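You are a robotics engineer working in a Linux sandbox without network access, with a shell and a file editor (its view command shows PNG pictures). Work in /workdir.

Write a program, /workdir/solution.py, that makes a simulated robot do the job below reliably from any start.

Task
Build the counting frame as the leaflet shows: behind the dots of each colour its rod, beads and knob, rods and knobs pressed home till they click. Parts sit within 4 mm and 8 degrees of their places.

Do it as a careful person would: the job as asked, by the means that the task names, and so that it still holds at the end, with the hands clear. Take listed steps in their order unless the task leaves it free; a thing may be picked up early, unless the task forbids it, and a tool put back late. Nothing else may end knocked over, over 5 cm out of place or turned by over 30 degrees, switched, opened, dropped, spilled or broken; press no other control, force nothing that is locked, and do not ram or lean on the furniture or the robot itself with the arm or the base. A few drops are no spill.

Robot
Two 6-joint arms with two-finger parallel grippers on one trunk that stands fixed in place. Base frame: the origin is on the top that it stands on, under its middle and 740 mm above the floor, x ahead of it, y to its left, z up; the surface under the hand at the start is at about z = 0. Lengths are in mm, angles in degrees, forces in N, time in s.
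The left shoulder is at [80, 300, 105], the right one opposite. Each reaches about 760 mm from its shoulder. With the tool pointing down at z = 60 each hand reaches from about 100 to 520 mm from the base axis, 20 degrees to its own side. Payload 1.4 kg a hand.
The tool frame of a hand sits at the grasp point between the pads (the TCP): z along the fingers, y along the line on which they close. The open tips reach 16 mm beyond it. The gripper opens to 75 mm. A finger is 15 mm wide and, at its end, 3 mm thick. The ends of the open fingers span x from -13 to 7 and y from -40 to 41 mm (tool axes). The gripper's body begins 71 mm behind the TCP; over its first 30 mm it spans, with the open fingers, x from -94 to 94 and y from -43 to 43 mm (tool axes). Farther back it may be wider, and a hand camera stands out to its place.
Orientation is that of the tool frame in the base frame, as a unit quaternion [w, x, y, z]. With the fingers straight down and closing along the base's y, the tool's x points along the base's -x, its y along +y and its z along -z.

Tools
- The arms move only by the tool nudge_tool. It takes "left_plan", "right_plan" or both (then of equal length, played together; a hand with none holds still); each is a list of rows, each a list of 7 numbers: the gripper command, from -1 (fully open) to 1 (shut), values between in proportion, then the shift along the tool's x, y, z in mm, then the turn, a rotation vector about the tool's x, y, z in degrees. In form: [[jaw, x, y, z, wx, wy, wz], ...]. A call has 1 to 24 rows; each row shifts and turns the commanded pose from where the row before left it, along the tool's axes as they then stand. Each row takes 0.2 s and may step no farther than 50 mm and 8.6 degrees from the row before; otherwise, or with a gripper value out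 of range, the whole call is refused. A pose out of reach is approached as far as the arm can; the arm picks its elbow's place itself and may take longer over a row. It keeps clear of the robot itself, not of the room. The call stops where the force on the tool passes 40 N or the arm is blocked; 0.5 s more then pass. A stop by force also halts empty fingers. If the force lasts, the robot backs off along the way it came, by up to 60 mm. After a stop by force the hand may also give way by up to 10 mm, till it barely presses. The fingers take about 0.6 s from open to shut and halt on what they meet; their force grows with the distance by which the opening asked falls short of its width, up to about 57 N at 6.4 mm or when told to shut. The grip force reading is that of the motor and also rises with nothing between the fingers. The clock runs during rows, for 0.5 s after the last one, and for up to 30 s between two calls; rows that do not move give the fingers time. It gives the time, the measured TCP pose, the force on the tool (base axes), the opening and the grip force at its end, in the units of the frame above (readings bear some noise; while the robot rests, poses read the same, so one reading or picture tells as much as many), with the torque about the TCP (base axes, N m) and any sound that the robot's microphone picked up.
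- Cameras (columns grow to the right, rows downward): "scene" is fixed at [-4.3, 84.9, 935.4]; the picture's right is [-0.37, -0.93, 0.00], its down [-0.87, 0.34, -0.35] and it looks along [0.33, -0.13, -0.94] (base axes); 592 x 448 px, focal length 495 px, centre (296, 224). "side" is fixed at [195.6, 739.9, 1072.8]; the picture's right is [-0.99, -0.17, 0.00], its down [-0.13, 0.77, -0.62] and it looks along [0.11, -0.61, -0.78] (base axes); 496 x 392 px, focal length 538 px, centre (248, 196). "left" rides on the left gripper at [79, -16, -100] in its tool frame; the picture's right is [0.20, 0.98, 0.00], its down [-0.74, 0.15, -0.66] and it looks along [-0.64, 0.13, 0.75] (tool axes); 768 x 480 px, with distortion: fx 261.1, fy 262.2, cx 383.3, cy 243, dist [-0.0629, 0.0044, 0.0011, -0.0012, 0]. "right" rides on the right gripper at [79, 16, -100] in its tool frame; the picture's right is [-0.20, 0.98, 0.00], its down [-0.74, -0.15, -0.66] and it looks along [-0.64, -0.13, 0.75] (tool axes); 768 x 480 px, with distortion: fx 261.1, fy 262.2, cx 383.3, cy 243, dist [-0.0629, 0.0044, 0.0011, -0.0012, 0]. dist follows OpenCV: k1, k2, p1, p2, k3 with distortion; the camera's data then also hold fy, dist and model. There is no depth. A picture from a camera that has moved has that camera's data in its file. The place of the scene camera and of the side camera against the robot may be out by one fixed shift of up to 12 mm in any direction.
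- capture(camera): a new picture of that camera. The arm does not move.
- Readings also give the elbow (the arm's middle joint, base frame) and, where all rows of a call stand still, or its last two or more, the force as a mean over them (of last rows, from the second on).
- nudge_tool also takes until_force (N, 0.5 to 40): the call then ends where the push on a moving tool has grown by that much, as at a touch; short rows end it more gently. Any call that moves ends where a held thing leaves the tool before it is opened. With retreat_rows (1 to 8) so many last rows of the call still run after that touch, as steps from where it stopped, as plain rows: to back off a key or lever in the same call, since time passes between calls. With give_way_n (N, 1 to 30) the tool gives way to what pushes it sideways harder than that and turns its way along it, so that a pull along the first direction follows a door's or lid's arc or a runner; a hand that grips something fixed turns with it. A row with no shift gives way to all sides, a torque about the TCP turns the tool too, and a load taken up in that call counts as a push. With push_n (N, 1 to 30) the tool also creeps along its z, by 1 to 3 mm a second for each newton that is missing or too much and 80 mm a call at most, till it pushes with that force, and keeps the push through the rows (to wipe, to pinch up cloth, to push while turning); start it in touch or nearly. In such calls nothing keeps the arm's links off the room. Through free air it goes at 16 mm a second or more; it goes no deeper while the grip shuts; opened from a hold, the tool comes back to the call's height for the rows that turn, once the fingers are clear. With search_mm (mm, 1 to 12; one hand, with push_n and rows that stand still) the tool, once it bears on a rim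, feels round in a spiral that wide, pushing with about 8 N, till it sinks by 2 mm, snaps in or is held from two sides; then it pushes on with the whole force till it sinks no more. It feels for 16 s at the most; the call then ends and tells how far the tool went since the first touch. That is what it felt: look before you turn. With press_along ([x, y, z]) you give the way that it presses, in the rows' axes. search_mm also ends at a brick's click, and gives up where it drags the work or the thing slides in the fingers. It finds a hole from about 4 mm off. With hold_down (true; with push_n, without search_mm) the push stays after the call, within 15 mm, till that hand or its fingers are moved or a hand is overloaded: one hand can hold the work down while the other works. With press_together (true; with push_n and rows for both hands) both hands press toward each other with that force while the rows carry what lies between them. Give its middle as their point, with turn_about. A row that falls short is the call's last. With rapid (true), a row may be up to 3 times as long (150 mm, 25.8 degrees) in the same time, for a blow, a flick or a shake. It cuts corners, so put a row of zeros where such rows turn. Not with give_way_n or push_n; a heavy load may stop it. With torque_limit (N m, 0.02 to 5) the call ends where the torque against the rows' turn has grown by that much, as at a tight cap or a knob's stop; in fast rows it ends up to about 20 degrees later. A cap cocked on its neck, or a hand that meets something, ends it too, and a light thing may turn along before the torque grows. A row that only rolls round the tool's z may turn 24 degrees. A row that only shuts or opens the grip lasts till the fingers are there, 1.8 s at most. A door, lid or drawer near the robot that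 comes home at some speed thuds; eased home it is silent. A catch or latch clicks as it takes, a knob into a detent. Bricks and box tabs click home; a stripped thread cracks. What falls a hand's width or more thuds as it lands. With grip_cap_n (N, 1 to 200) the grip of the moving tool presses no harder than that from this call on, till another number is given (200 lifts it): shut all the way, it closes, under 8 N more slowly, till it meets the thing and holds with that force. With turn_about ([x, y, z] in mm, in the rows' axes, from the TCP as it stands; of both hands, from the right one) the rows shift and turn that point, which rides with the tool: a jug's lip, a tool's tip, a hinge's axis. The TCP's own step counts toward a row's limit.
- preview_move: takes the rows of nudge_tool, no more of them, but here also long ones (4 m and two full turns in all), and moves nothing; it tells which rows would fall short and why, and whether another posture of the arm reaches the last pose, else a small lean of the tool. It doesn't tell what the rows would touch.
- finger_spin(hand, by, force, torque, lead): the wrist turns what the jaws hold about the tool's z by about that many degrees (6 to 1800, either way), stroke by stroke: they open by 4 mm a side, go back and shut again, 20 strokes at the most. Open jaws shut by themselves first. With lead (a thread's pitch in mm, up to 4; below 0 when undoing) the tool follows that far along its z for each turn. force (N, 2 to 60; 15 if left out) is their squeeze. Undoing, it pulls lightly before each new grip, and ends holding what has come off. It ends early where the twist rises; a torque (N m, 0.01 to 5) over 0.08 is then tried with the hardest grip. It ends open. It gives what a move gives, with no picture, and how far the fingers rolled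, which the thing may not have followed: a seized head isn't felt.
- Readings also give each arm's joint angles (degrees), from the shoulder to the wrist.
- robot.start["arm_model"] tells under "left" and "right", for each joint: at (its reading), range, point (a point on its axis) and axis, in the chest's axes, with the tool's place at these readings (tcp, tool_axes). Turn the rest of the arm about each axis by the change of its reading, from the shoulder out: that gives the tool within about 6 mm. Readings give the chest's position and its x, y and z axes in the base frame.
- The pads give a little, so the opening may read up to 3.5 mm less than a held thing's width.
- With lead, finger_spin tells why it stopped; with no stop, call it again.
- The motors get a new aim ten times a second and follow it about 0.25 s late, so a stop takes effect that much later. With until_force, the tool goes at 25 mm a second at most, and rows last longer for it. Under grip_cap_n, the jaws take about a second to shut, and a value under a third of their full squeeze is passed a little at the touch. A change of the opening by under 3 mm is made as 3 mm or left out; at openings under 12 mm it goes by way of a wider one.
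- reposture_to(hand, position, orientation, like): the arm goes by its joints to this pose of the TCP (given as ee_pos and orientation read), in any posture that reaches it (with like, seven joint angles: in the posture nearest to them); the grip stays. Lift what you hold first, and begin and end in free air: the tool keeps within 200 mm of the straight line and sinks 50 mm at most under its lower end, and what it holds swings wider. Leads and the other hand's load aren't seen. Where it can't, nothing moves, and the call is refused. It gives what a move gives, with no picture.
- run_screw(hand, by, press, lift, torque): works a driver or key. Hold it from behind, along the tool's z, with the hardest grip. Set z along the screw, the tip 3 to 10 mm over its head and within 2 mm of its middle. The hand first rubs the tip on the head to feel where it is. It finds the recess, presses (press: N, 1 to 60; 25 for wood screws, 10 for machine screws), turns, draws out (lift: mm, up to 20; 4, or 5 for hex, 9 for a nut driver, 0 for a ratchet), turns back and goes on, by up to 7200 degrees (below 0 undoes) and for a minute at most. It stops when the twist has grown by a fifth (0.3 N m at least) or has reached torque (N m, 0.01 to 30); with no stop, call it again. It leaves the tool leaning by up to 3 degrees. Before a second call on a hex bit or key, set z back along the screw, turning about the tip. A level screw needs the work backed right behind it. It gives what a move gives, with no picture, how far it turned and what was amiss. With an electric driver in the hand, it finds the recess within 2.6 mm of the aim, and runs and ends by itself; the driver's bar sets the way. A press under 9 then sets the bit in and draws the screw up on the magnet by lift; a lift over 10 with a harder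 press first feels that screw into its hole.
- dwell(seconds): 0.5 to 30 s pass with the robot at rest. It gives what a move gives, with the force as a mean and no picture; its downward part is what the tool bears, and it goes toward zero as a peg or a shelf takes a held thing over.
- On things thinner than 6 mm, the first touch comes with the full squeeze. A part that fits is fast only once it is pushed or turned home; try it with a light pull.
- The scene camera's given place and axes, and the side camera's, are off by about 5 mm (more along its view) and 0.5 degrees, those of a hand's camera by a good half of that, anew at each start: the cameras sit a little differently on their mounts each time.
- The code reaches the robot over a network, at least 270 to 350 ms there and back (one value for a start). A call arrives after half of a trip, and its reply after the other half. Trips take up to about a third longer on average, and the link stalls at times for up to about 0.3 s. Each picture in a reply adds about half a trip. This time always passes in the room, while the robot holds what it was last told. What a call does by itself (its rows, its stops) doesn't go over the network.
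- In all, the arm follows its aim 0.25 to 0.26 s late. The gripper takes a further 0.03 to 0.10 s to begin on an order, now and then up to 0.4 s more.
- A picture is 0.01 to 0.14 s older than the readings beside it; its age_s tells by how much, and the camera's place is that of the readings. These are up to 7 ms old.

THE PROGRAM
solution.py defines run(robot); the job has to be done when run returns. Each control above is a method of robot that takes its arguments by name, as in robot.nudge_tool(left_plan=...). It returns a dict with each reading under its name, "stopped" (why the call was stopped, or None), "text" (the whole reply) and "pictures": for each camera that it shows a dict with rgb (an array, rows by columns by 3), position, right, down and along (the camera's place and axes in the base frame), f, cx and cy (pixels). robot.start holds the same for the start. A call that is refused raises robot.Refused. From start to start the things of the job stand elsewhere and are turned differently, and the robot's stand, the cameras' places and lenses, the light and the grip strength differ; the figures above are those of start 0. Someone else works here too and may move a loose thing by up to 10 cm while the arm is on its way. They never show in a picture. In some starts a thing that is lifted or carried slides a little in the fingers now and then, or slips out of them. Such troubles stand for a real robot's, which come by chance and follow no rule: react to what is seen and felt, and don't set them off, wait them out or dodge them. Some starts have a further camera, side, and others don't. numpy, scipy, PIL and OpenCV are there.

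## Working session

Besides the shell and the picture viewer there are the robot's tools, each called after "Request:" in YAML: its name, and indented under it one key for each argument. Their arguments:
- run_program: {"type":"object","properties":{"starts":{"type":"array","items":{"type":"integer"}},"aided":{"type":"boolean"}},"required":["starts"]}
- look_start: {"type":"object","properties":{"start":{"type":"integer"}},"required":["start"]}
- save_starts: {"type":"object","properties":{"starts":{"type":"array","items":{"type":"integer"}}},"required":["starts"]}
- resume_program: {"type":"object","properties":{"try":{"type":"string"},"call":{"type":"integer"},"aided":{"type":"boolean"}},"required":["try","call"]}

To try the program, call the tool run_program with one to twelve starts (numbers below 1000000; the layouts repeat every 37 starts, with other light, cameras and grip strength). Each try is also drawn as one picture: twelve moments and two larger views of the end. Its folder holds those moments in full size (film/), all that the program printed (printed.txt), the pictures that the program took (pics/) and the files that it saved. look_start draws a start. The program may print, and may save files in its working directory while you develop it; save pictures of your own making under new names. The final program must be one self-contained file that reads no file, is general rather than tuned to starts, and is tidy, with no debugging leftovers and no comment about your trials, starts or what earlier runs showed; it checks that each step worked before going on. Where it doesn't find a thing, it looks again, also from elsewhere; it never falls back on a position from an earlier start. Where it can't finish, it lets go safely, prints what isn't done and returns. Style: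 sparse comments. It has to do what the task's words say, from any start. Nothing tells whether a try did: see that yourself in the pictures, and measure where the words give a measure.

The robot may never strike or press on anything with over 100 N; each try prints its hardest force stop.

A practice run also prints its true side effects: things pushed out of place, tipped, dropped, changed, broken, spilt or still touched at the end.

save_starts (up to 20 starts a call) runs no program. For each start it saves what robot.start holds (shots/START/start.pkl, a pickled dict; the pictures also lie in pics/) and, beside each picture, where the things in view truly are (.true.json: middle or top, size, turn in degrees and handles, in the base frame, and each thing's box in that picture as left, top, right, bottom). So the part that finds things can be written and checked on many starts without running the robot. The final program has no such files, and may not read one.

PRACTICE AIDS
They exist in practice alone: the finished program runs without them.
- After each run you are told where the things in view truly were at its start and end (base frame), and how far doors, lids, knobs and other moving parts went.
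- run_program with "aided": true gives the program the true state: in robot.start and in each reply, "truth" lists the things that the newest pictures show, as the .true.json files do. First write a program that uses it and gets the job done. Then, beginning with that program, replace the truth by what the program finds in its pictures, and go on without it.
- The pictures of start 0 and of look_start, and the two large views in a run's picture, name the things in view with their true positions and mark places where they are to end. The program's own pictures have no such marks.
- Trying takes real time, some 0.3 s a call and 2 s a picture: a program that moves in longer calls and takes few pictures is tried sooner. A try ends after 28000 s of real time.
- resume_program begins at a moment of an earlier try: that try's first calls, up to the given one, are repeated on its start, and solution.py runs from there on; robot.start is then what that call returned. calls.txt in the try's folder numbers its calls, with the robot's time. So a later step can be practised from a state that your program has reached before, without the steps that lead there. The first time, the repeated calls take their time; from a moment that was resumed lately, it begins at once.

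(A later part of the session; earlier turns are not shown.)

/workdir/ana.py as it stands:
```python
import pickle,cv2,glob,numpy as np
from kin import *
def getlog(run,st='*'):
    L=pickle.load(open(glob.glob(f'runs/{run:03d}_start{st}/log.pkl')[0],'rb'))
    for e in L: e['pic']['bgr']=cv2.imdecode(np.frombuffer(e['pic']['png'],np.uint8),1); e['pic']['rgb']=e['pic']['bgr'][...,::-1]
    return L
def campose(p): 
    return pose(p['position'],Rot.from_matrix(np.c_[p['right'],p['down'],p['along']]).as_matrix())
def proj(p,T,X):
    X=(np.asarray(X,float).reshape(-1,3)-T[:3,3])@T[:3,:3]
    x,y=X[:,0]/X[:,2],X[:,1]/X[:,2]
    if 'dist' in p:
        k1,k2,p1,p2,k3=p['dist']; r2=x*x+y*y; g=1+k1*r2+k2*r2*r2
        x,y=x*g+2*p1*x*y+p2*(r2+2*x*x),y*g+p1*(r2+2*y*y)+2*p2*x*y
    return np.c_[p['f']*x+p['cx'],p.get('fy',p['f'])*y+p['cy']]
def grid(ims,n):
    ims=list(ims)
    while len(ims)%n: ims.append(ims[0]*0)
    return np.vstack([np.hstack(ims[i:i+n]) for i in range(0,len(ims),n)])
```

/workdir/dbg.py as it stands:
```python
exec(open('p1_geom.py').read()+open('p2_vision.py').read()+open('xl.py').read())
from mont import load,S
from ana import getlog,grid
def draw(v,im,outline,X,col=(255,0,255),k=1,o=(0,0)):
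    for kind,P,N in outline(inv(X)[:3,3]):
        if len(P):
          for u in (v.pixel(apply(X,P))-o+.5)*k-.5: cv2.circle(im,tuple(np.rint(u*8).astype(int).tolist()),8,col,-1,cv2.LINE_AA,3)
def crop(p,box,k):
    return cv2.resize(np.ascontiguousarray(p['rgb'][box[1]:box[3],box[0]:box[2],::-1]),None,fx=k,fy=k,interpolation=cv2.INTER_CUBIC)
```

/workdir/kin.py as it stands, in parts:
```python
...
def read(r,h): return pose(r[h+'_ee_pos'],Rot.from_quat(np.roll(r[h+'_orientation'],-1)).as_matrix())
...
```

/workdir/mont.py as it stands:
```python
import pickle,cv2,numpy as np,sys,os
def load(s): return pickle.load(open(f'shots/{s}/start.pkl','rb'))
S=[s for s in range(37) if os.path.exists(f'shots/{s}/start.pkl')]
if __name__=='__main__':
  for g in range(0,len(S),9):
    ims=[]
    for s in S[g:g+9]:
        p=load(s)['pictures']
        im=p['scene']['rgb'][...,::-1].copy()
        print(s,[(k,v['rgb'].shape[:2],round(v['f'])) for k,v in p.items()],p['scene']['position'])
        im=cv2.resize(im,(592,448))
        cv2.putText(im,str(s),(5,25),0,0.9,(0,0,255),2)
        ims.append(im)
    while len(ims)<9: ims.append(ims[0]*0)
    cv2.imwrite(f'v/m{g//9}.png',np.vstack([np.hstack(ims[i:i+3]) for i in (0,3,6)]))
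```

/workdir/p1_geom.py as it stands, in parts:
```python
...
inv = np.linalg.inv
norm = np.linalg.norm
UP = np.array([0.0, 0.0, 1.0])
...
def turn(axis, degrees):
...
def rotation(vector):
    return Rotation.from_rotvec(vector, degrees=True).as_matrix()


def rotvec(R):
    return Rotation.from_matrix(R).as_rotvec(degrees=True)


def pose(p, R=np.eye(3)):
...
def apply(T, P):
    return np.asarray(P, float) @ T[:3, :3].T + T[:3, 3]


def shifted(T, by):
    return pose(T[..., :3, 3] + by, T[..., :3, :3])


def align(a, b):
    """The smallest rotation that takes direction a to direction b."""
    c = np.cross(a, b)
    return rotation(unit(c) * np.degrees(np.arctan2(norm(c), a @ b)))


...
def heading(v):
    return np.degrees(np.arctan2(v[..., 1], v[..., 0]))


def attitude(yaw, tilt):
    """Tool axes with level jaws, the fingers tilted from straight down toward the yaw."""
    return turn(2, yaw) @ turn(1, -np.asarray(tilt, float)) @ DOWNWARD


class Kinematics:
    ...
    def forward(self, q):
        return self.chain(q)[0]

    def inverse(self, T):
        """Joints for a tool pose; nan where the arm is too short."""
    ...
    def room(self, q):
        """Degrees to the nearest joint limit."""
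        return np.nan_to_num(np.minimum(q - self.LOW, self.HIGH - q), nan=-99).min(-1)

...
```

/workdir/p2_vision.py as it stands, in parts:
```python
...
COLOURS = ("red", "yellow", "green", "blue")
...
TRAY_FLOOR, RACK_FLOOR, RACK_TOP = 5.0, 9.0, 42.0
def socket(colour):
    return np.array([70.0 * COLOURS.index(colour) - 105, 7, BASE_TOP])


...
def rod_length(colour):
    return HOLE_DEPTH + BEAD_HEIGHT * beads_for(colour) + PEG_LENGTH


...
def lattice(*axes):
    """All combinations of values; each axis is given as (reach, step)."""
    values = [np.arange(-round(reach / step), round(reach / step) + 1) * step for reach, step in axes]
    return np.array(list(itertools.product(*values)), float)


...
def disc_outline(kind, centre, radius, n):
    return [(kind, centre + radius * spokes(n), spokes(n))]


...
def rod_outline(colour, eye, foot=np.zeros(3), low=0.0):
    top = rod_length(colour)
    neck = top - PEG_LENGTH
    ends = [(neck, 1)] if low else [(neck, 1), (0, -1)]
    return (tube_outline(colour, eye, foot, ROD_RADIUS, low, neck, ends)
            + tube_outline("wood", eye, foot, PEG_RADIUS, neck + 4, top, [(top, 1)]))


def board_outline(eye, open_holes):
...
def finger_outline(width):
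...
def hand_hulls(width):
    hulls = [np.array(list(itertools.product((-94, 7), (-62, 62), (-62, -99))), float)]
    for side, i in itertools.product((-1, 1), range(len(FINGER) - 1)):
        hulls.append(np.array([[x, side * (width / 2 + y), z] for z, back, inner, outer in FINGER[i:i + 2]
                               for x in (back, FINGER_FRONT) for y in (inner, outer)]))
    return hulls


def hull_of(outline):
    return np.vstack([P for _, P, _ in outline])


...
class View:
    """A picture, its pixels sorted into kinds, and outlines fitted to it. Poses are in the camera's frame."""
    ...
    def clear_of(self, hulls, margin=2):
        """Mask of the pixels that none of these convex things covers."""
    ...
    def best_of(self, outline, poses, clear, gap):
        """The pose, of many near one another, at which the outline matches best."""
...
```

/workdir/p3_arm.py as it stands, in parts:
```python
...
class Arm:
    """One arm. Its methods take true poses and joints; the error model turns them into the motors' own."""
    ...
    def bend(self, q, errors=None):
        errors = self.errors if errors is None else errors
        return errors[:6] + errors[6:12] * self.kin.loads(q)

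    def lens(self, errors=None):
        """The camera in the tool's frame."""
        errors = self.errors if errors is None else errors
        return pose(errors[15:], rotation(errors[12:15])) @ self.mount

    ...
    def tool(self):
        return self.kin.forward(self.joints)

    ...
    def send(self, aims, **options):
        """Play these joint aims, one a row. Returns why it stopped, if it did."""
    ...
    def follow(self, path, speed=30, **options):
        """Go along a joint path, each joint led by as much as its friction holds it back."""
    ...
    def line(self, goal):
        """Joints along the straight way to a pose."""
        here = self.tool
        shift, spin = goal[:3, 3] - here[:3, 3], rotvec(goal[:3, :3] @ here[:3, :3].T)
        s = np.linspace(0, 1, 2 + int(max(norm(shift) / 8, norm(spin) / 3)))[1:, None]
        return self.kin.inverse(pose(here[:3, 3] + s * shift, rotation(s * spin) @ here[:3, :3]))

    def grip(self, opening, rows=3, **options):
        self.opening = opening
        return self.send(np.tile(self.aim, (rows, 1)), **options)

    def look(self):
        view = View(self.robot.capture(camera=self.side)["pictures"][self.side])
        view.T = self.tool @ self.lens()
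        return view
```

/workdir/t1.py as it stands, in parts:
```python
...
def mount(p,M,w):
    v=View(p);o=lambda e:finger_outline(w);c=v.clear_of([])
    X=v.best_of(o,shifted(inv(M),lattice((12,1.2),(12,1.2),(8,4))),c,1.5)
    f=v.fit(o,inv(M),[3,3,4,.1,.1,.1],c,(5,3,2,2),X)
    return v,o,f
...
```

Request:
run_program:
  starts: [0,7]

```text
start 0: the program ran to its end; ended at 351 s after 155 calls; force stops 0; side effects: none; picture: runs/009_start0/film.png
truly, at the start (base frame, mm): counting frame base middle [341.0, -7.0, 18.0], turned -156.0 degrees; red dough bead middle [396.0, 277.0, 22.0], turned 92.0 degrees; yellow dough bead middle [270.0, -212.0, 22.0], turned 137.0 degrees; yellow dough bead middle [249.0, 270.0, 22.0], turned -80.0 degrees; green dough bead middle [323.0, 271.0, 22.0], turned -174.0 degrees; green dough bead middle [471.0, 277.0, 22.0], turned -33.0 degrees; green dough bead middle [274.0, -290.0, 22.0], turned 106.0 degrees; blue dough bead middle [248.0, 187.0, 22.0], turned -127.0 degrees; blue dough bead middle [326.0, 188.0, 22.0], turned 14.0 degrees; blue dough bead middle [470.0, 196.0, 22.0], turned 155.0 degrees; blue dough bead middle [397.0, 194.0, 22.0], turned -64.0 degrees; red rod middle [483.0, -276.0, 43.0], turned -90.0 degrees; red knob middle [346.0, -292.0, 20.0], turned -90.0 degrees; yellow rod middle [483.0, -180.0, 60.0], turned -90.0 degrees; yellow knob middle [413.0, -212.0, 20.0], turned -90.0 degrees; green rod middle [483.0, -324.0, 77.0], turned -90.0 degrees
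truly, at the end (base frame, mm): counting frame base middle [341.0, -7.0, 18.0], turned -156.0 degrees; red dough bead middle [396.0, 277.0, 22.0], turned 92.0 degrees; yellow dough bead middle [270.0, -212.0, 22.0], turned 137.0 degrees; yellow dough bead middle [249.0, 270.0, 22.0], turned -80.0 degrees; green dough bead middle [323.0, 271.0, 22.0], turned -174.0 degrees; green dough bead middle [471.0, 277.0, 22.0], turned -33.0 degrees; green dough bead middle [274.0, -290.0, 22.0], turned 106.0 degrees; blue dough bead middle [248.0, 187.0, 22.0], turned -127.0 degrees; blue dough bead middle [326.0, 188.0, 22.0], turned 14.0 degrees; blue dough bead middle [470.0, 196.0, 22.0], turned 155.0 degrees; blue dough bead middle [397.0, 194.0, 22.0], turned -64.0 degrees; red rod middle [483.0, -276.0, 43.0], turned -90.0 degrees; red knob middle [346.0, -292.0, 20.0], turned -90.0 degrees; yellow rod middle [483.0, -180.0, 60.0], turned -90.0 degrees; yellow knob middle [413.0, -212.0, 20.0], turned -90.0 degrees; green rod middle [483.0, -324.0, 77.0], turned -90.0 degrees
[0.13 0.47 0.52 0.52 0.31 0.32]
[[ 0.02 -0.11  0.56  1.23  1.23  0.92  2.15  2.79  1.93]
 [-0.02 -0.13 -0.6   0.79  0.6   1.37  1.46  1.65  3.65]
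 [ 0.18  0.18 -0.16  0.84  0.63  1.25  2.29  1.39  3.16]
 [ 0.04 -0.12 -0.5   0.72  0.67  0.95  1.38  1.47  2.32]
 [ 0.14  0.1   1.1   0.57  0.57  1.8   0.99  1.21  4.43]
 [-0.13  0.2   0.48  0.58  0.54  0.95  1.54  1.02  2.75]
 [ 0.08 -0.09 -0.1   0.43  0.36  0.64  0.97  0.65  1.44]
 [ 0.01  0.38 -0.37  0.48  0.45  0.52  0.79  1.01  1.52]
 [-0.1   0.33 -0.5   0.45  0.41  0.5   0.83  1.    1.52]]
350.7

start 7: the program ran to its end; ended at 361 s after 155 calls; force stops 0; side effects: none; picture: runs/009_start7/film.png
truly, at the start (base frame, mm): counting frame base middle [251.0, -28.0, 18.0], turned 38.0 degrees; red dough bead middle [396.0, 293.0, 22.0], turned 92.0 degrees; yellow dough bead middle [228.0, -251.0, 22.0], turned 139.0 degrees; yellow dough bead middle [250.0, 287.0, 22.0], turned -80.0 degrees; green dough bead middle [324.0, 287.0, 22.0], turned -174.0 degrees; green dough bead middle [471.0, 293.0, 22.0], turned -33.0 degrees; green dough bead middle [235.0, -329.0, 22.0], turned 108.0 degrees; blue dough bead middle [248.0, 204.0, 22.0], turned -127.0 degrees; blue dough bead middle [327.0, 204.0, 22.0], turned 14.0 degrees; blue dough bead middle [471.0, 212.0, 22.0], turned 155.0 degrees; blue dough bead middle [397.0, 211.0, 22.0], turned -64.0 degrees; red rod middle [443.0, -306.0, 43.0], turned -88.0 degrees; red knob middle [307.0, -328.0, 20.0], turned -88.0 degrees; yellow rod middle [439.0, -210.0, 60.0], turned -88.0 degrees; yellow knob middle [370.0, -245.0, 20.0], turned -88.0 degrees; green rod middle [445.0, -354.0, 77.0], turned -88.0 degrees
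truly, at the end (base frame, mm): counting frame base middle [251.0, -28.0, 18.0], turned 38.0 degrees; red dough bead middle [396.0, 293.0, 22.0], turned 92.0 degrees; yellow dough bead middle [228.0, -251.0, 22.0], turned 139.0 degrees; yellow dough bead middle [250.0, 287.0, 22.0], turned -80.0 degrees; green dough bead middle [324.0, 287.0, 22.0], turned -174.0 degrees; green dough bead middle [471.0, 293.0, 22.0], turned -33.0 degrees; green dough bead middle [235.0, -329.0, 22.0], turned 108.0 degrees; blue dough bead middle [248.0, 204.0, 22.0], turned -127.0 degrees; blue dough bead middle [327.0, 204.0, 22.0], turned 14.0 degrees; blue dough bead middle [471.0, 212.0, 22.0], turned 155.0 degrees; blue dough bead middle [397.0, 211.0, 22.0], turned -64.0 degrees; red rod middle [443.0, -306.0, 43.0], turned -88.0 degrees; red knob middle [307.0, -328.0, 20.0], turned -88.0 degrees; yellow rod middle [439.0, -210.0, 60.0], turned -88.0 degrees; yellow knob middle [370.0, -245.0, 20.0], turned -88.0 degrees; green rod middle [445.0, -354.0, 77.0], turned -88.0 degrees
[0.13 0.54 0.52 0.6  0.21 0.2 ]
[[-0.32 -0.19  0.4   0.92  0.74  1.05  2.06  1.8   2.6 ]
 [ 0.07  0.02  0.17  0.61  0.59  0.94  1.    1.2   2.52]
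 [ 0.01  0.14 -0.49  0.47  0.73  1.09  1.21  1.74  2.81]
 [ 0.04  0.19 -0.5   0.68  0.59  1.08  1.57  1.6   2.87]
 [ 0.14  0.16  0.4   0.67  0.55  1.22  1.18  1.14  2.68]
 [ 0.38  0.11  0.19  0.59  0.6   0.63  1.18  1.    1.57]
 [-0.31  0.39  0.01  0.72  0.39  0.89  1.63  1.18  2.25]
 [-0.07  0.06  0.54  0.67  0.72  1.12  1.34  1.85  2.65]
 [-0.1  -0.02  0.44  0.66  0.78  1.13  1.15  1.95  2.63]]
361.3
```

```bash
cd /workdir; cat >> p3_arm.py <<'E'

    def settle(self, goal, within=1.2, tries=3):
        for _ in range(tries):
            if norm((self.tool - goal)[:3, 3] * [1, 1, 0.5]) < within:
                break
            self.follow(self.line(goal), 5)

    def hidden(self, view, *held):
        """Mask of the pixels that neither the hand nor these hulls (tool frame) cover."""
        return view.clear_of([apply(inv(self.lens()), P) for P in hand_hulls(self.width) + list(held)], 3)


def twist(T):
    return np.r_[T[:3, 3], rotvec(T[:3, :3])]


def flat(x, y, yaw):
    return pose([x, y, 0], turn(2, yaw))


def fit_errors(arms, shots, guess):
    """Fit the arms' error models and the board's place to sightings (arm, joints read, fit) of the board."""
    roots = [np.linalg.cholesky(inv(0.1 * inv(fit.information + 1e-3 * np.eye(6)) + np.diag([0.5] * 3 + [0.015] * 3))).T
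             for _, _, fit in shots]

    def misfit(x):
        errors = {arm: Arm.USUAL + Arm.DOUBT * x[3 + 18 * i:21 + 18 * i] for i, arm in enumerate(arms)}
        board, out = guess @ flat(*x[:3] * [5, 5, 1]), [x]
        for (arm, q, fit), root in zip(shots, roots):
            camera = arm.kin.forward(q + arm.bend(q, errors[arm])) @ arm.lens(errors[arm])
            out.append(root @ twist(inv(camera @ fit.X) @ board))
        return np.concatenate(out)

    x = least_squares(misfit, np.zeros(3 + 18 * len(arms)), max_nfev=5).x
    for i, arm in enumerate(arms):
        arm.errors = Arm.USUAL + Arm.DOUBT * x[3 + 18 * i:21 + 18 * i]
    return guess @ flat(*x[:3] * [5, 5, 1]), norm(misfit(x)[len(x):].reshape(-1, 6), axis=1)
E
cat > xl.py <<'E'
import pickle
np.set_printoptions(precision=2,suppress=True,linewidth=170)
LOG=[]
def snap(a,tag):
    p=a.robot.capture(camera=a.side)['pictures'][a.side];v=View(p);v.T=a.tool@a.lens()
    LOG.append(dict(tag=tag,pic=dict(p,rgb=None,png=cv2.imencode('.png',p['rgb'][...,::-1])[1].tobytes()),T=v.T,tool=a.tool,width=a.width,side=a.side))
    pickle.dump(LOG,open('log.pkl','wb'));return v
def say(a,tag):
    r=a.reply;ex=[l for l in r['text'].split('\n') if not l.startswith(('left_','right_','chest','time_s','left joints','right joints'))]
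    print(tag,'p',a.tool[:3,3],'F',a.force,'w',a.width,'g',r[a.side+'_grasp_force'],'lag',a.aim-a.read,r['stopped'] or '',ex or '')
def thing(robot,name,k=0): 
    return [t for t in robot.start['truth'] if t['name']==name][k]
def calib(a,B,shots,n=6):
    rng=np.random.default_rng(0);N=3000
    p=B[:3,3]+rng.uniform([-110,-130,120],[90,130,250],(N,3))
    T=pose(p,attitude(heading(p-a.kin.foot)+rng.uniform(-70,70,N),rng.uniform(-5,40,N)))
    q=a.kin.inverse(T);cam=T@a.lens()
    ok=a.kin.room(q)>8
    for end in (-1,1):
        c=(inv(cam)@B@[end*110,0,36,1])[:,:3];ok&=(abs(c[:,0])<1.1*c[:,2])&(c[:,1]>-.8*c[:,2])&(c[:,1]<.15*c[:,2])
    q=q[ok];ch=[q[0]]
    while len(ch)<n: ch.append(q[np.min([norm((q-c)*[2,1,1,1,1,.7],axis=1) for c in ch],0).argmax()])
    pics=[];o=lambda e:board_outline(e,COLOURS);mine=[]
    for c in ch:
        a.follow(c);v=a.look();pics.append(v)
        cl=a.hidden(v);X0=inv(v.T)@B
        X=v.best_of(o,pose([0,0,0],rotation(lattice((8,.8),(8,.8),(3,3))))@X0,cl,4)
        f=v.fit(o,X0,[15]*3+[5]*3,cl,(10,6,4,2,2),X);print('cal',c,f.seen,round(f.share,2))
        if f.share>.5: shots.append((a,a.read.copy(),f))
    v=View(dict(a.robot.start['pictures'][a.side],rgb=np.mean([v.rgb for v in pics],0)));o=lambda e:finger_outline(a.width);c=v.clear_of([])
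    X=v.best_of(o,shifted(inv(a.mount),lattice((12,1.2),(12,1.2),(8,4))),c,1.5)
    f=v.fit(o,inv(a.mount),[3,3,4,.02,.02,.02],c,(5,3,2,2),X);print('mount',inv(f.X)[:3,3]-a.mount[:3,3],f.share);a.mount=inv(f.X)
def find(a,v,o,p,gap=3):
    X0=inv(v.T)@pose(p);cl=a.hidden(v)
    X=v.best_of(o,X0@pose(lattice((10,2),(10,2),(0,1))),cl,gap)
    f=v.fit(o,X0,[6,6,1.5,.3,.3,.01],cl,start=X);return (v.T@f.X),f
def held(a,v,o,H,spread):
    X0=inv(a.lens())@H;cl=a.hidden(v)
    f=v.fit(o,X0,spread,cl,(10,6,4,2,2));return a.lens()@f.X,f
E
cat > e.py <<'E'
def run(robot):
    a=Arm(robot,'right');K=a.kin
    t=thing(robot,'counting frame base');B=flat(*t['centre'][:2],t['yaw'])
    a.follow([0,10,60,80,0,0]);shots=[];calib(a,B,shots,7)
    B2,res=fit_errors([a],shots,B);print(twist(inv(B)@B2),res,a.errors);B=B2
    y,r=(np.array(thing(robot,c+' rod')['centre']) for c in('yellow','red'))
    col='blue';p=(y+r)/2;p[2]=9;L=rod_length(col);o=lambda e:rod_outline(col,e,low=35)
    R=attitude(heading(y-r)-90,25);up=L-40
    a.follow([0,10,60,80,0,0]);a.opening=36
    a.follow(K.inverse(pose(p+[0,0,up+20]-R[:,2]*60,R)))
    F,f=find(a,snap(a,'rod far'),o,p);print('rod',F[:3,3]-p,f.seen,f.share);p=F[:3,3]
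    G=pose(p+[0,0,up],R);a.follow(a.line(G),8);a.settle(G)
    F,f=find(a,snap(a,'rod near'),o,p);print('rod',F[:3,3]-p,f.seen,f.share);say(a,'at')
    a.grip(0,5);say(a,'shut');H=inv(a.tool)@F;snap(a,'gripped')
    a.follow(a.line(shifted(a.tool,[0,0,25])),4);say(a,'up');a.follow(a.line(shifted(a.tool,[0,0,40])),6);say(a,'up')
    o=lambda e:rod_outline(col,e)
    H2,f=held(a,snap(a,'lifted'),o,H,[3,3,3,2,2,.01]);print('held',twist(inv(H)@H2),f.seen,f.share);H=H2
    hole=apply(B,socket(col));yaw=heading(hole-K.foot)
    def goal(z):
        R=attitude(yaw,25);R=align(R@H[:3,2],UP)@R
        return pose(hole+[0,0,z]-R@H[:3,3],R)
    a.follow(K.inverse(goal(40)));a.follow(a.line(goal(12)),5);a.settle(goal(12))
    for k in range(2):
        v=snap(a,'hover');H,f=held(a,v,o,H,[3,3,3,2,2,.01])
        g=v.fit(lambda e:board_outline(e,COLOURS),inv(v.T)@B,[2]*3+[.4]*3,a.hidden(v,apply(H,hull_of(o(UP)))))
        h2=apply(v.T@g.X,socket(col));print('hole',h2-hole,g.seen,g.share,'tip',(a.tool@H)[:3,3]-h2);hole=h2
        a.settle(goal(8),.8)
    for z in (0,-5,-10,-15,-20):
        st=a.follow(a.line(goal(z)),2,until_force=8);say(a,'z%d'%z);print('   tip',(a.tool@H)[:3,3]-hole);
        if st: break
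    snap(a,'touch')
    for n in (10,20,30):
        a.send(np.tile(a.aim,(10,1)),push_n=n,press_along=(-a.tool[2,:3]).tolist());say(a,'push%d'%n);print('   tip',(a.tool@H)[:3,3]-hole);snap(a,'push')
    a.aim=a.read.copy();a.grip(36,4);say(a,'open');snap(a,'open')
    a.follow(a.line(shifted(a.tool,-a.tool[:3,2]*60)),8);say(a,'back');snap(a,'back')
    a.follow([0,10,60,80,0,0])
E
cat p1_geom.py p2_vision.py p3_arm.py xl.py e.py > solution.py
```

```text
(no output)
```

Request:
run_program:
  starts: [0]
  aided: true

```text
start 0: the program crashed; ended at 110 s after 50 calls; force stops 0; side effects: none; picture: runs/010_start0/film.png
truly, at the start (base frame, mm): counting frame base middle [341.0, -7.0, 18.0], turned -156.0 degrees; red dough bead middle [396.0, 277.0, 22.0], turned 92.0 degrees; yellow dough bead middle [270.0, -212.0, 22.0], turned 137.0 degrees; yellow dough bead middle [249.0, 270.0, 22.0], turned -80.0 degrees; green dough bead middle [323.0, 271.0, 22.0], turned -174.0 degrees; green dough bead middle [471.0, 277.0, 22.0], turned -33.0 degrees; green dough bead middle [274.0, -290.0, 22.0], turned 106.0 degrees; blue dough bead middle [248.0, 187.0, 22.0], turned -127.0 degrees; blue dough bead middle [326.0, 188.0, 22.0], turned 14.0 degrees; blue dough bead middle [470.0, 196.0, 22.0], turned 155.0 degrees; blue dough bead middle [397.0, 194.0, 22.0], turned -64.0 degrees; red rod middle [483.0, -276.0, 43.0], turned -90.0 degrees; red knob middle [346.0, -292.0, 20.0], turned -90.0 degrees; yellow rod middle [483.0, -180.0, 60.0], turned -90.0 degrees; yellow knob middle [413.0, -212.0, 20.0], turned -90.0 degrees; green rod middle [483.0, -324.0, 77.0], turned -90.0 degrees
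truly, at the end (base frame, mm): counting frame base middle [341.0, -7.0, 18.0], turned -156.0 degrees; red dough bead middle [396.0, 277.0, 22.0], turned 92.0 degrees; yellow dough bead middle [270.0, -212.0, 22.0], turned 137.0 degrees; yellow dough bead middle [249.0, 270.0, 22.0], turned -80.0 degrees; green dough bead middle [323.0, 271.0, 22.0], turned -174.0 degrees; green dough bead middle [471.0, 277.0, 22.0], turned -33.0 degrees; green dough bead middle [274.0, -290.0, 22.0], turned 106.0 degrees; blue dough bead middle [248.0, 187.0, 22.0], turned -127.0 degrees; blue dough bead middle [326.0, 188.0, 22.0], turned 14.0 degrees; blue dough bead middle [470.0, 196.0, 22.0], turned 155.0 degrees; blue dough bead middle [397.0, 194.0, 22.0], turned -64.0 degrees; red rod middle [483.0, -276.0, 43.0], turned -90.0 degrees; red knob middle [346.0, -292.0, 20.0], turned -90.0 degrees; yellow rod middle [483.0, -180.0, 60.0], turned -90.0 degrees; yellow knob middle [413.0, -212.0, 20.0], turned -90.0 degrees; green rod middle [483.0, -324.0, 77.0], turned -90.0 degrees
.45  1.55] 260.0 0.9307692307692308 tip [1.16 0.69 9.17]
hole [ 0.12 -0.32 -0.13] 263.0 0.9125475285171103 tip [-0.2   0.67  7.39]
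z0 p [257.96 -47.97 169.85] F [2.2 2.3 2. ] w 9.6 g 57.2 lag [ 0.19 -0.53  0.51 -0.48 -0.36  0.21]  
   tip [0.28 0.36 2.55]
z-5 p [259.04 -48.65 165.66] F [-0.3  1.8  4.3] w 9.6 g 57.3 lag [-0.2  -0.35  0.59 -0.53  0.42 -0.24]  
   tip [ 1.27 -0.03 -1.63]
z-10 p [257.88 -48.89 165.57] F [ 0.3  0.7 10.8] w 9.6 g 57.2 lag [ 0.2   0.77  0.85 -0.75  0.4   0.19]  
   tip [ 0.82  0.44 -1.75]
z-15 p [256.32 -51.08 165.93] F [-3.6 -3.9 -2.7] w 9.6 g 57.1 lag [0. 0. 0. 0. 0. 0.] stopped in row 5 (right hand): the force on the tool changed by as much as was asked; the commanded pose now lies on the row's line, as far along as the tool got ["stopped in row 5 (right hand): the force on the tool changed by as much as was asked; the commanded pose now lies on the row's line, as far along as the tool got"]
   tip [-1.35 -2.33 -1.37]
push10 p [256.19 -51.1  165.61] F [ 1.1  0.2 12. ] w 9.6 g 57.4 lag [-0.04  0.37 -0.51  0.52  0.05 -0.02]  
   tip [-0.86 -1.76 -1.71]
push20 p [271.46 -31.35 163.42] F [-0.4  0.3 15.7] w 9.6 g 57.4 lag [-0.1   1.99 -4.77 10.92  0.11  0.19]  
   tip [25.11 31.64 -2.96]
push30 p [301.97   2.94 144.02] F [ 4.6  4.9 16.1] w 9.3 g 57.0 lag [  0.12   3.08 -16.38  35.2    0.37  -0.47]  
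   tip [ 75.2   88.57 -15.03]
open p [252.45 -57.43  69.71] F [-1.9 -2.  -1.5] w 36.3 g 0.0 lag [ -0.05  -3.2   -5.42 -14.    -0.26   0.18]  
Traceback (most recent call last):
  File "solution.py", line 637, in run
    a.follow(a.line(shifted(a.tool,-a.tool[:3,2]*60)),8);say(a,'back');snap(a,'back')
    ~~~~~~~~^^^^^^^^^^^^^^^^^^^^^^^^^^^^^^^^^^^^^^^^^^^^
  File "solution.py", line 505, in follow
    stopped = self.send(np.array(aims), **options)
  File "solution.py", line 474, in send
    self.take_readings(self.robot.nudge_tool(**{self.side + "_plan": rows.tolist()}, **options))
                       ~~~~~~~~~~~~~~~~~~~~~^^^^^^^^^^^^^^^^^^^^^^^^^^^^^^^^^^^^^^^^^^^^^^^^^^^
Refused: row 1 steps farther than a row can; nothing moved
```

```bash
cd /workdir; head -24 runs/010_start0/printed.txt; cat >> dbg.py <<'E'
import glob,pickle
def log(run,st='*'):
    L=pickle.load(open(glob.glob(f'runs/{run:03d}_start{st}/log.pkl')[0],'rb'))
    for e in L: e['pic']['rgb']=cv2.imdecode(np.frombuffer(e['pic']['png'],np.uint8),1)[...,::-1]
    return L
def sheet(L,box=(0,0,768,480),k=.6,n=3,name='v/a.png'):
    ims=[]
    for e in L:
        im=crop(e['pic'],box,k);cv2.putText(im,e['tag'],(4,16),0,.55,(255,0,255),2);ims.append(im)
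    cv2.imwrite(name,grid(ims,n))
E
python -c "
exec(open('dbg.py').read())
sheet(log(10)[:12],(134,60,634,400),1)"
```

```text
cal [42.19 12.67 87.82 73.68  9.1  57.17] 310.0 0.95
cal [ 73.71  29.28  70.62  70.11 -38.01 -74.04] 334.0 0.84
cal [ 38.45   0.53 100.96  78.14  -0.67 -61.5 ] 325.0 0.97
cal [ 64.25  -9.78 109.25  50.96 -23.57 -35.17] 297.0 0.98
cal [ 37.71 -17.43 117.82  46.73   2.88   4.45] 292.0 0.83
cal [18.92 18.97 81.77 69.1  32.03 71.33] 338.0 0.7
cal [58.87 10.   88.51 63.76  1.7   5.29] 292.0 1.0
mount [ 0.5  -0.92 -0.97] 1.0
[-10.66  -2.19   0.     0.     0.     0.54] [2.73 7.8  3.38 3.01 3.02 3.3  1.88] [ 0.28 -0.07 -2.01 -2.19  0.9  -1.3  -0.    0.07  0.23  0.37  0.76  0.    0.02 -0.05 -0.13  0.97  0.56 -0.67]
rod [21.64  6.75  0.  ] 112.0 0.7589285714285714
rod [-2.6 -2.3  0. ] 112.0 0.8571428571428571
at p [ 504.91 -221.95  137.31] F [-3.9 -0.4 -1.5] w 36.0 g 0.1 lag [-0.15  0.64 -0.37  0.38 -0.38 -0.32]  
shut p [ 505.12 -222.05  136.19] F [-5.3 -1.3  0.1] w 9.6 g 56.6 lag [-0.12  0.51 -0.4   0.44 -0.41 -0.33]  
up p [ 505.62 -222.58  160.22] F [-6.5 -0.8 -4.4] w 9.6 g 57.1 lag [-0.07  0.54 -0.26  0.32 -0.36 -0.38]  
up p [ 505.5  -222.62  199.61] F [-6.4 -0.2 -5.5] w 9.6 g 57.8 lag [-0.06  0.71 -0.53  0.49 -0.34 -0.28]  
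held [ 0.65  0.17 -0.95 -0.   -0.75  0.  ] 98.0 0.9387755102040817
hole [-0.39 -0.45  1.55] 260.0 0.9307692307692308 tip [1.16 0.69 9.17]
hole [ 0.12 -0.32 -0.13] 263.0 0.9125475285171103 tip [-0.2   0.67  7.39]
z0 p [257.96 -47.97 169.85] F [2.2 2.3 2. ] w 9.6 g 57.2 lag [ 0.19 -0.53  0.51 -0.48 -0.36  0.21]  
   tip [0.28 0.36 2.55]
z-5 p [259.04 -48.65 165.66] F [-0.3  1.8  4.3] w 9.6 g 57.3 lag [-0.2  -0.35  0.59 -0.53  0.42 -0.24]  
   tip [ 1.27 -0.03 -1.63]
z-10 p [257.88 -48.89 165.57] F [ 0.3  0.7 10.8] w 9.6 g 57.2 lag [ 0.2   0.77  0.85 -0.75  0.4   0.19]  
   tip [ 0.82  0.44 -1.75]
```

View /workdir/v/a.png

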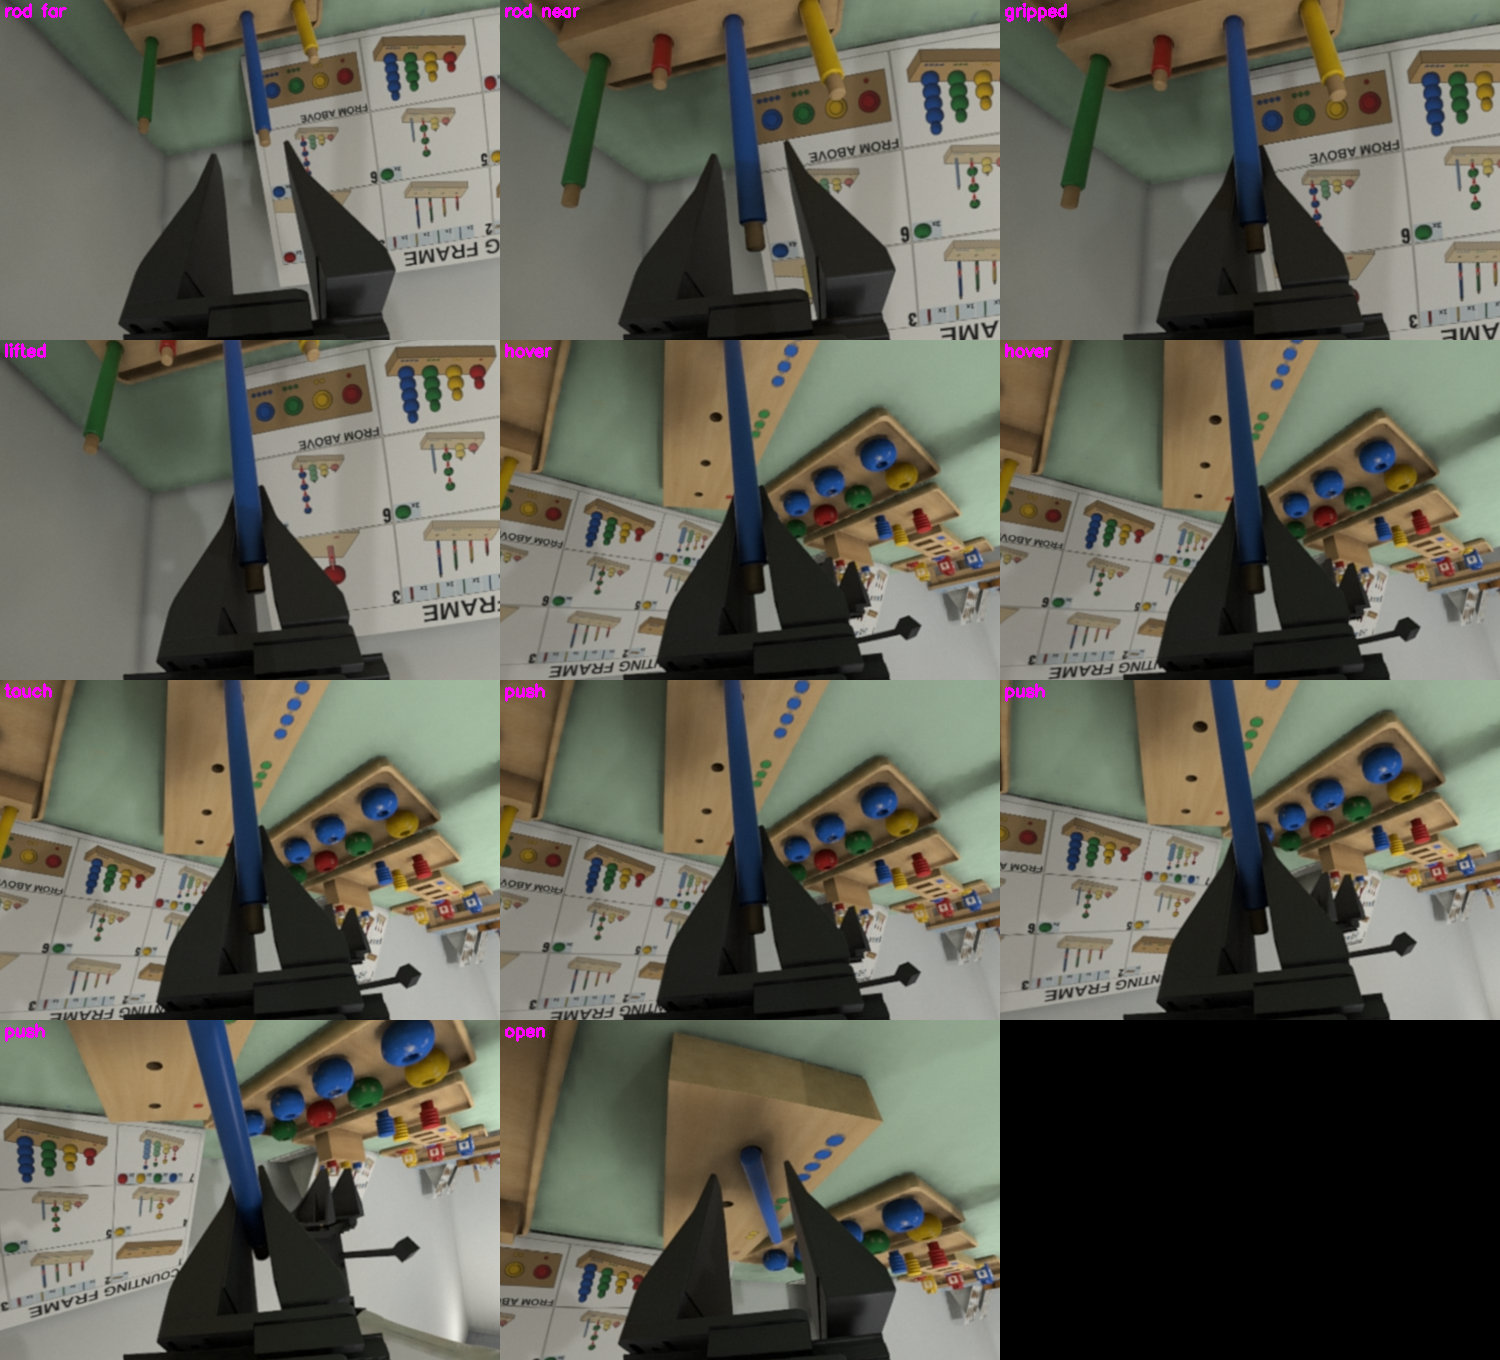

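```bash
cd /workdir; python -c "
exec(open('dbg.py').read())
L=log(10);sheet([L[i] for i in (3,4,5,6,7,8)],(300,0,420,90),4)"; cat runs/010_start0/calls.txt | tail -22 | cut -c1-200
```

```text
28 73.5 s capture
29 78.2 s nudge_tool
30 81.4 s nudge_tool
31 81.7 s capture
32 83.1 s nudge_tool
33 84.4 s nudge_tool
34 84.7 s capture
35 86.5 s nudge_tool
36 87.8 s nudge_tool
37 90.2 s nudge_tool
38 92.3 s nudge_tool
39 94.3 s nudge_tool
40 96.2 s nudge_tool
41 96.5 s capture
42 99.5 s nudge_tool
43 99.8 s capture
44 102.9 s nudge_tool
45 103.2 s capture
46 106.2 s nudge_tool
47 106.5 s capture
48 108.6 s nudge_tool
49 108.9 s capture
```

View /workdir/v/a.png

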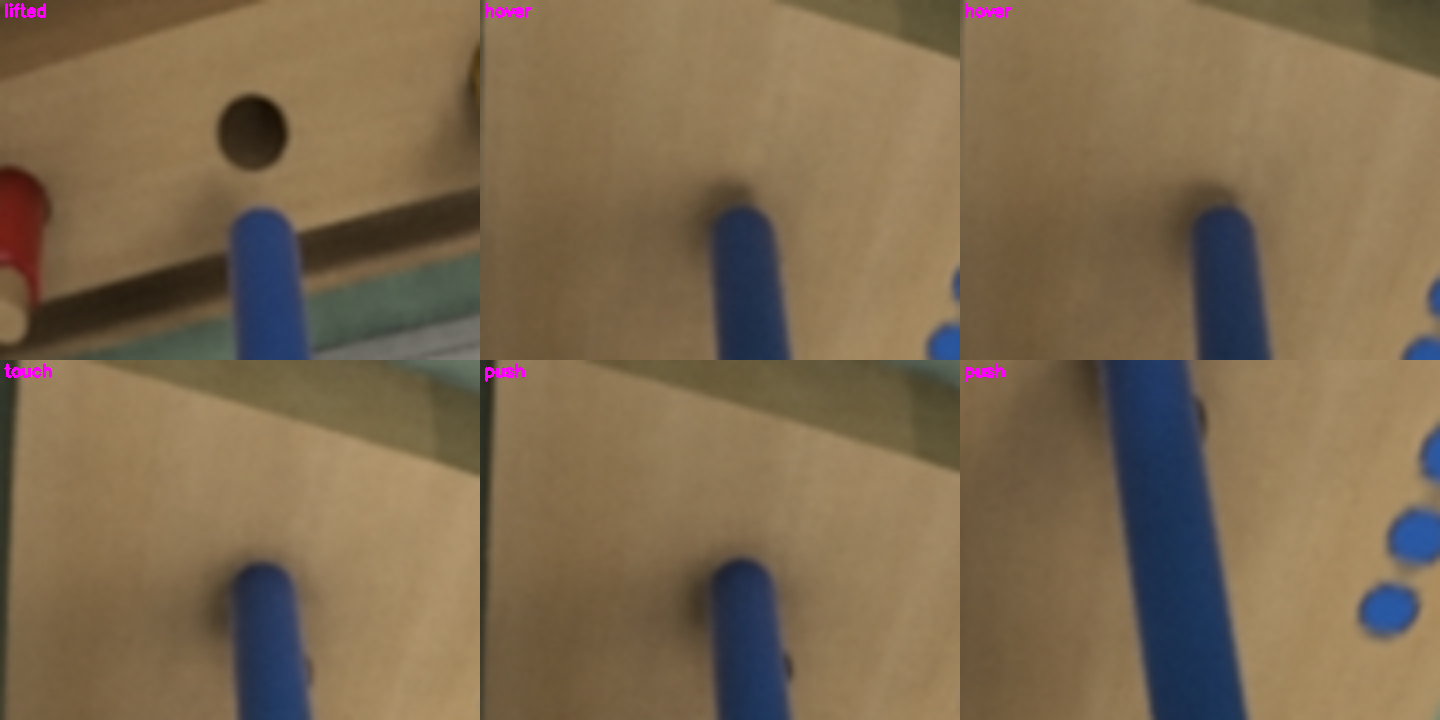

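```bash
cd /workdir; cat > t2.py <<'E'
exec(open('dbg.py').read())
L=log(10);e=L[5];v=View(e['pic']);v.T=e['T']
B=flat0=pose([341,-7,0],turn(2,-156))@pose([-10.66,-2.19,0],turn(2,.54))
o=lambda e:board_outline(e,COLOURS)
b=(250,0,520,240);im=crop(e['pic'],b,4);draw(v,im,o,inv(v.T)@B,k=4,o=b[:2])
draw(v,im,lambda e:rod_outline('blue',e),inv(v.T)@pose(apply(B,socket('blue'))+[0,0,7.4]),(0,255,0),k=4,o=b[:2])
cv2.imwrite('v/a.png',im)
E
python t2.py; grep -n "105\|hole" vis0.py | head
```

```text
17:        m['hole']=1-ramp(v/cv2.medianBlur(v.astype(np.uint8),61).clip(1),.5,.8)
41:            D=A-B;M=unit(A+B+1e-3);E=D-(0 if kind in('hole','dark') else SH)*M*(D*M).sum(1,keepdims=True)
58:        x=-105+70*k
59:        out.append(('hole',*circle([x,g['hy'],36],g['hr'],16),'hole'))
```

View /workdir/v/a.png

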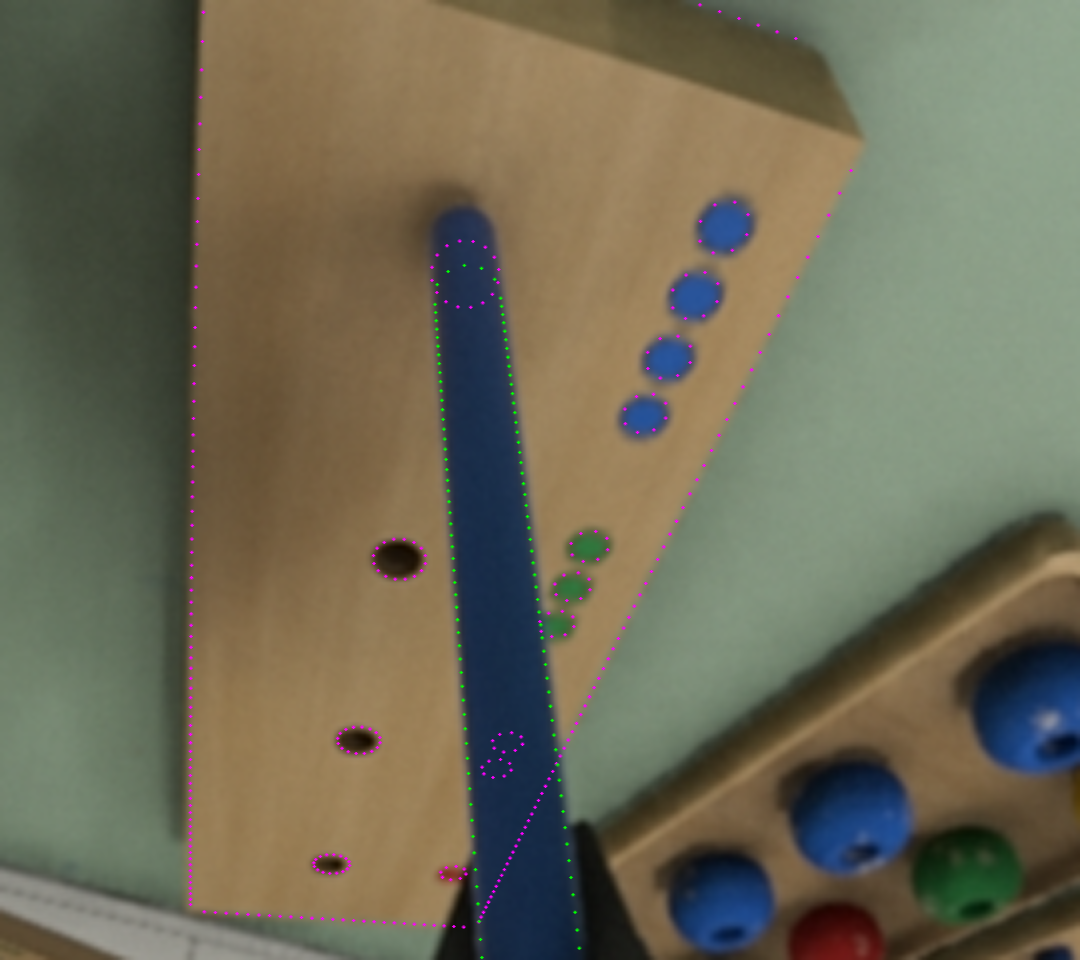

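```bash
cd /workdir; cat > t2.py <<'E'
exec(open('dbg.py').read())
L=log(10);ims=[]
pos={'yellow':[483,-180,9],'blue':[483,-228,9],'red':[483,-276,9],'green':[483,-324,9]}
def rack(e): return sum([rod_outline(c,e,np.array(p,float)-[483,-250,0],35)+disc_outline('hole',np.array([0,p[1]+250,RACK_TOP]),7,0) for c,p in pos.items()],[])
for e in L[:3]:
    v=View(e['pic']);v.T=e['T'];X0=inv(v.T)@pose([483,-250,0]);cl=v.clear_of([apply(inv(inv(e['tool'])@e['T']),P) for P in hand_hulls(e['width'])],3)
    X=v.best_of(rack,X0@pose(lattice((24,2),(12,2),(8,2))),cl,3)
    f=v.fit(rack,X0,[15]*3+[3]*3,cl,(10,6,4,2,2),X);D=inv(X0)@f.X;print(D[:3,3],rotvec(D[:3,:3]),f.share,f.seen)
    b=(170,50,500,330);im=crop(e['pic'],b,2.2);draw(v,im,rack,f.X,k=2.2,o=b[:2]);ims.append(im)
cv2.imwrite('v/a.png',grid(ims[:2],2))
E
python t2.py
```

```text
[11.52  7.   -3.87] [-0.41  0.41 -0.35] 0.6524822695035462 282.0
[ 9.31  6.67 -2.74] [ 0.32  1.73 -0.6 ] 0.6418439716312057 282.0
[11.19  4.82 -2.94] [-0.58  0.13  0.58] 0.5983263598326359 239.0
```

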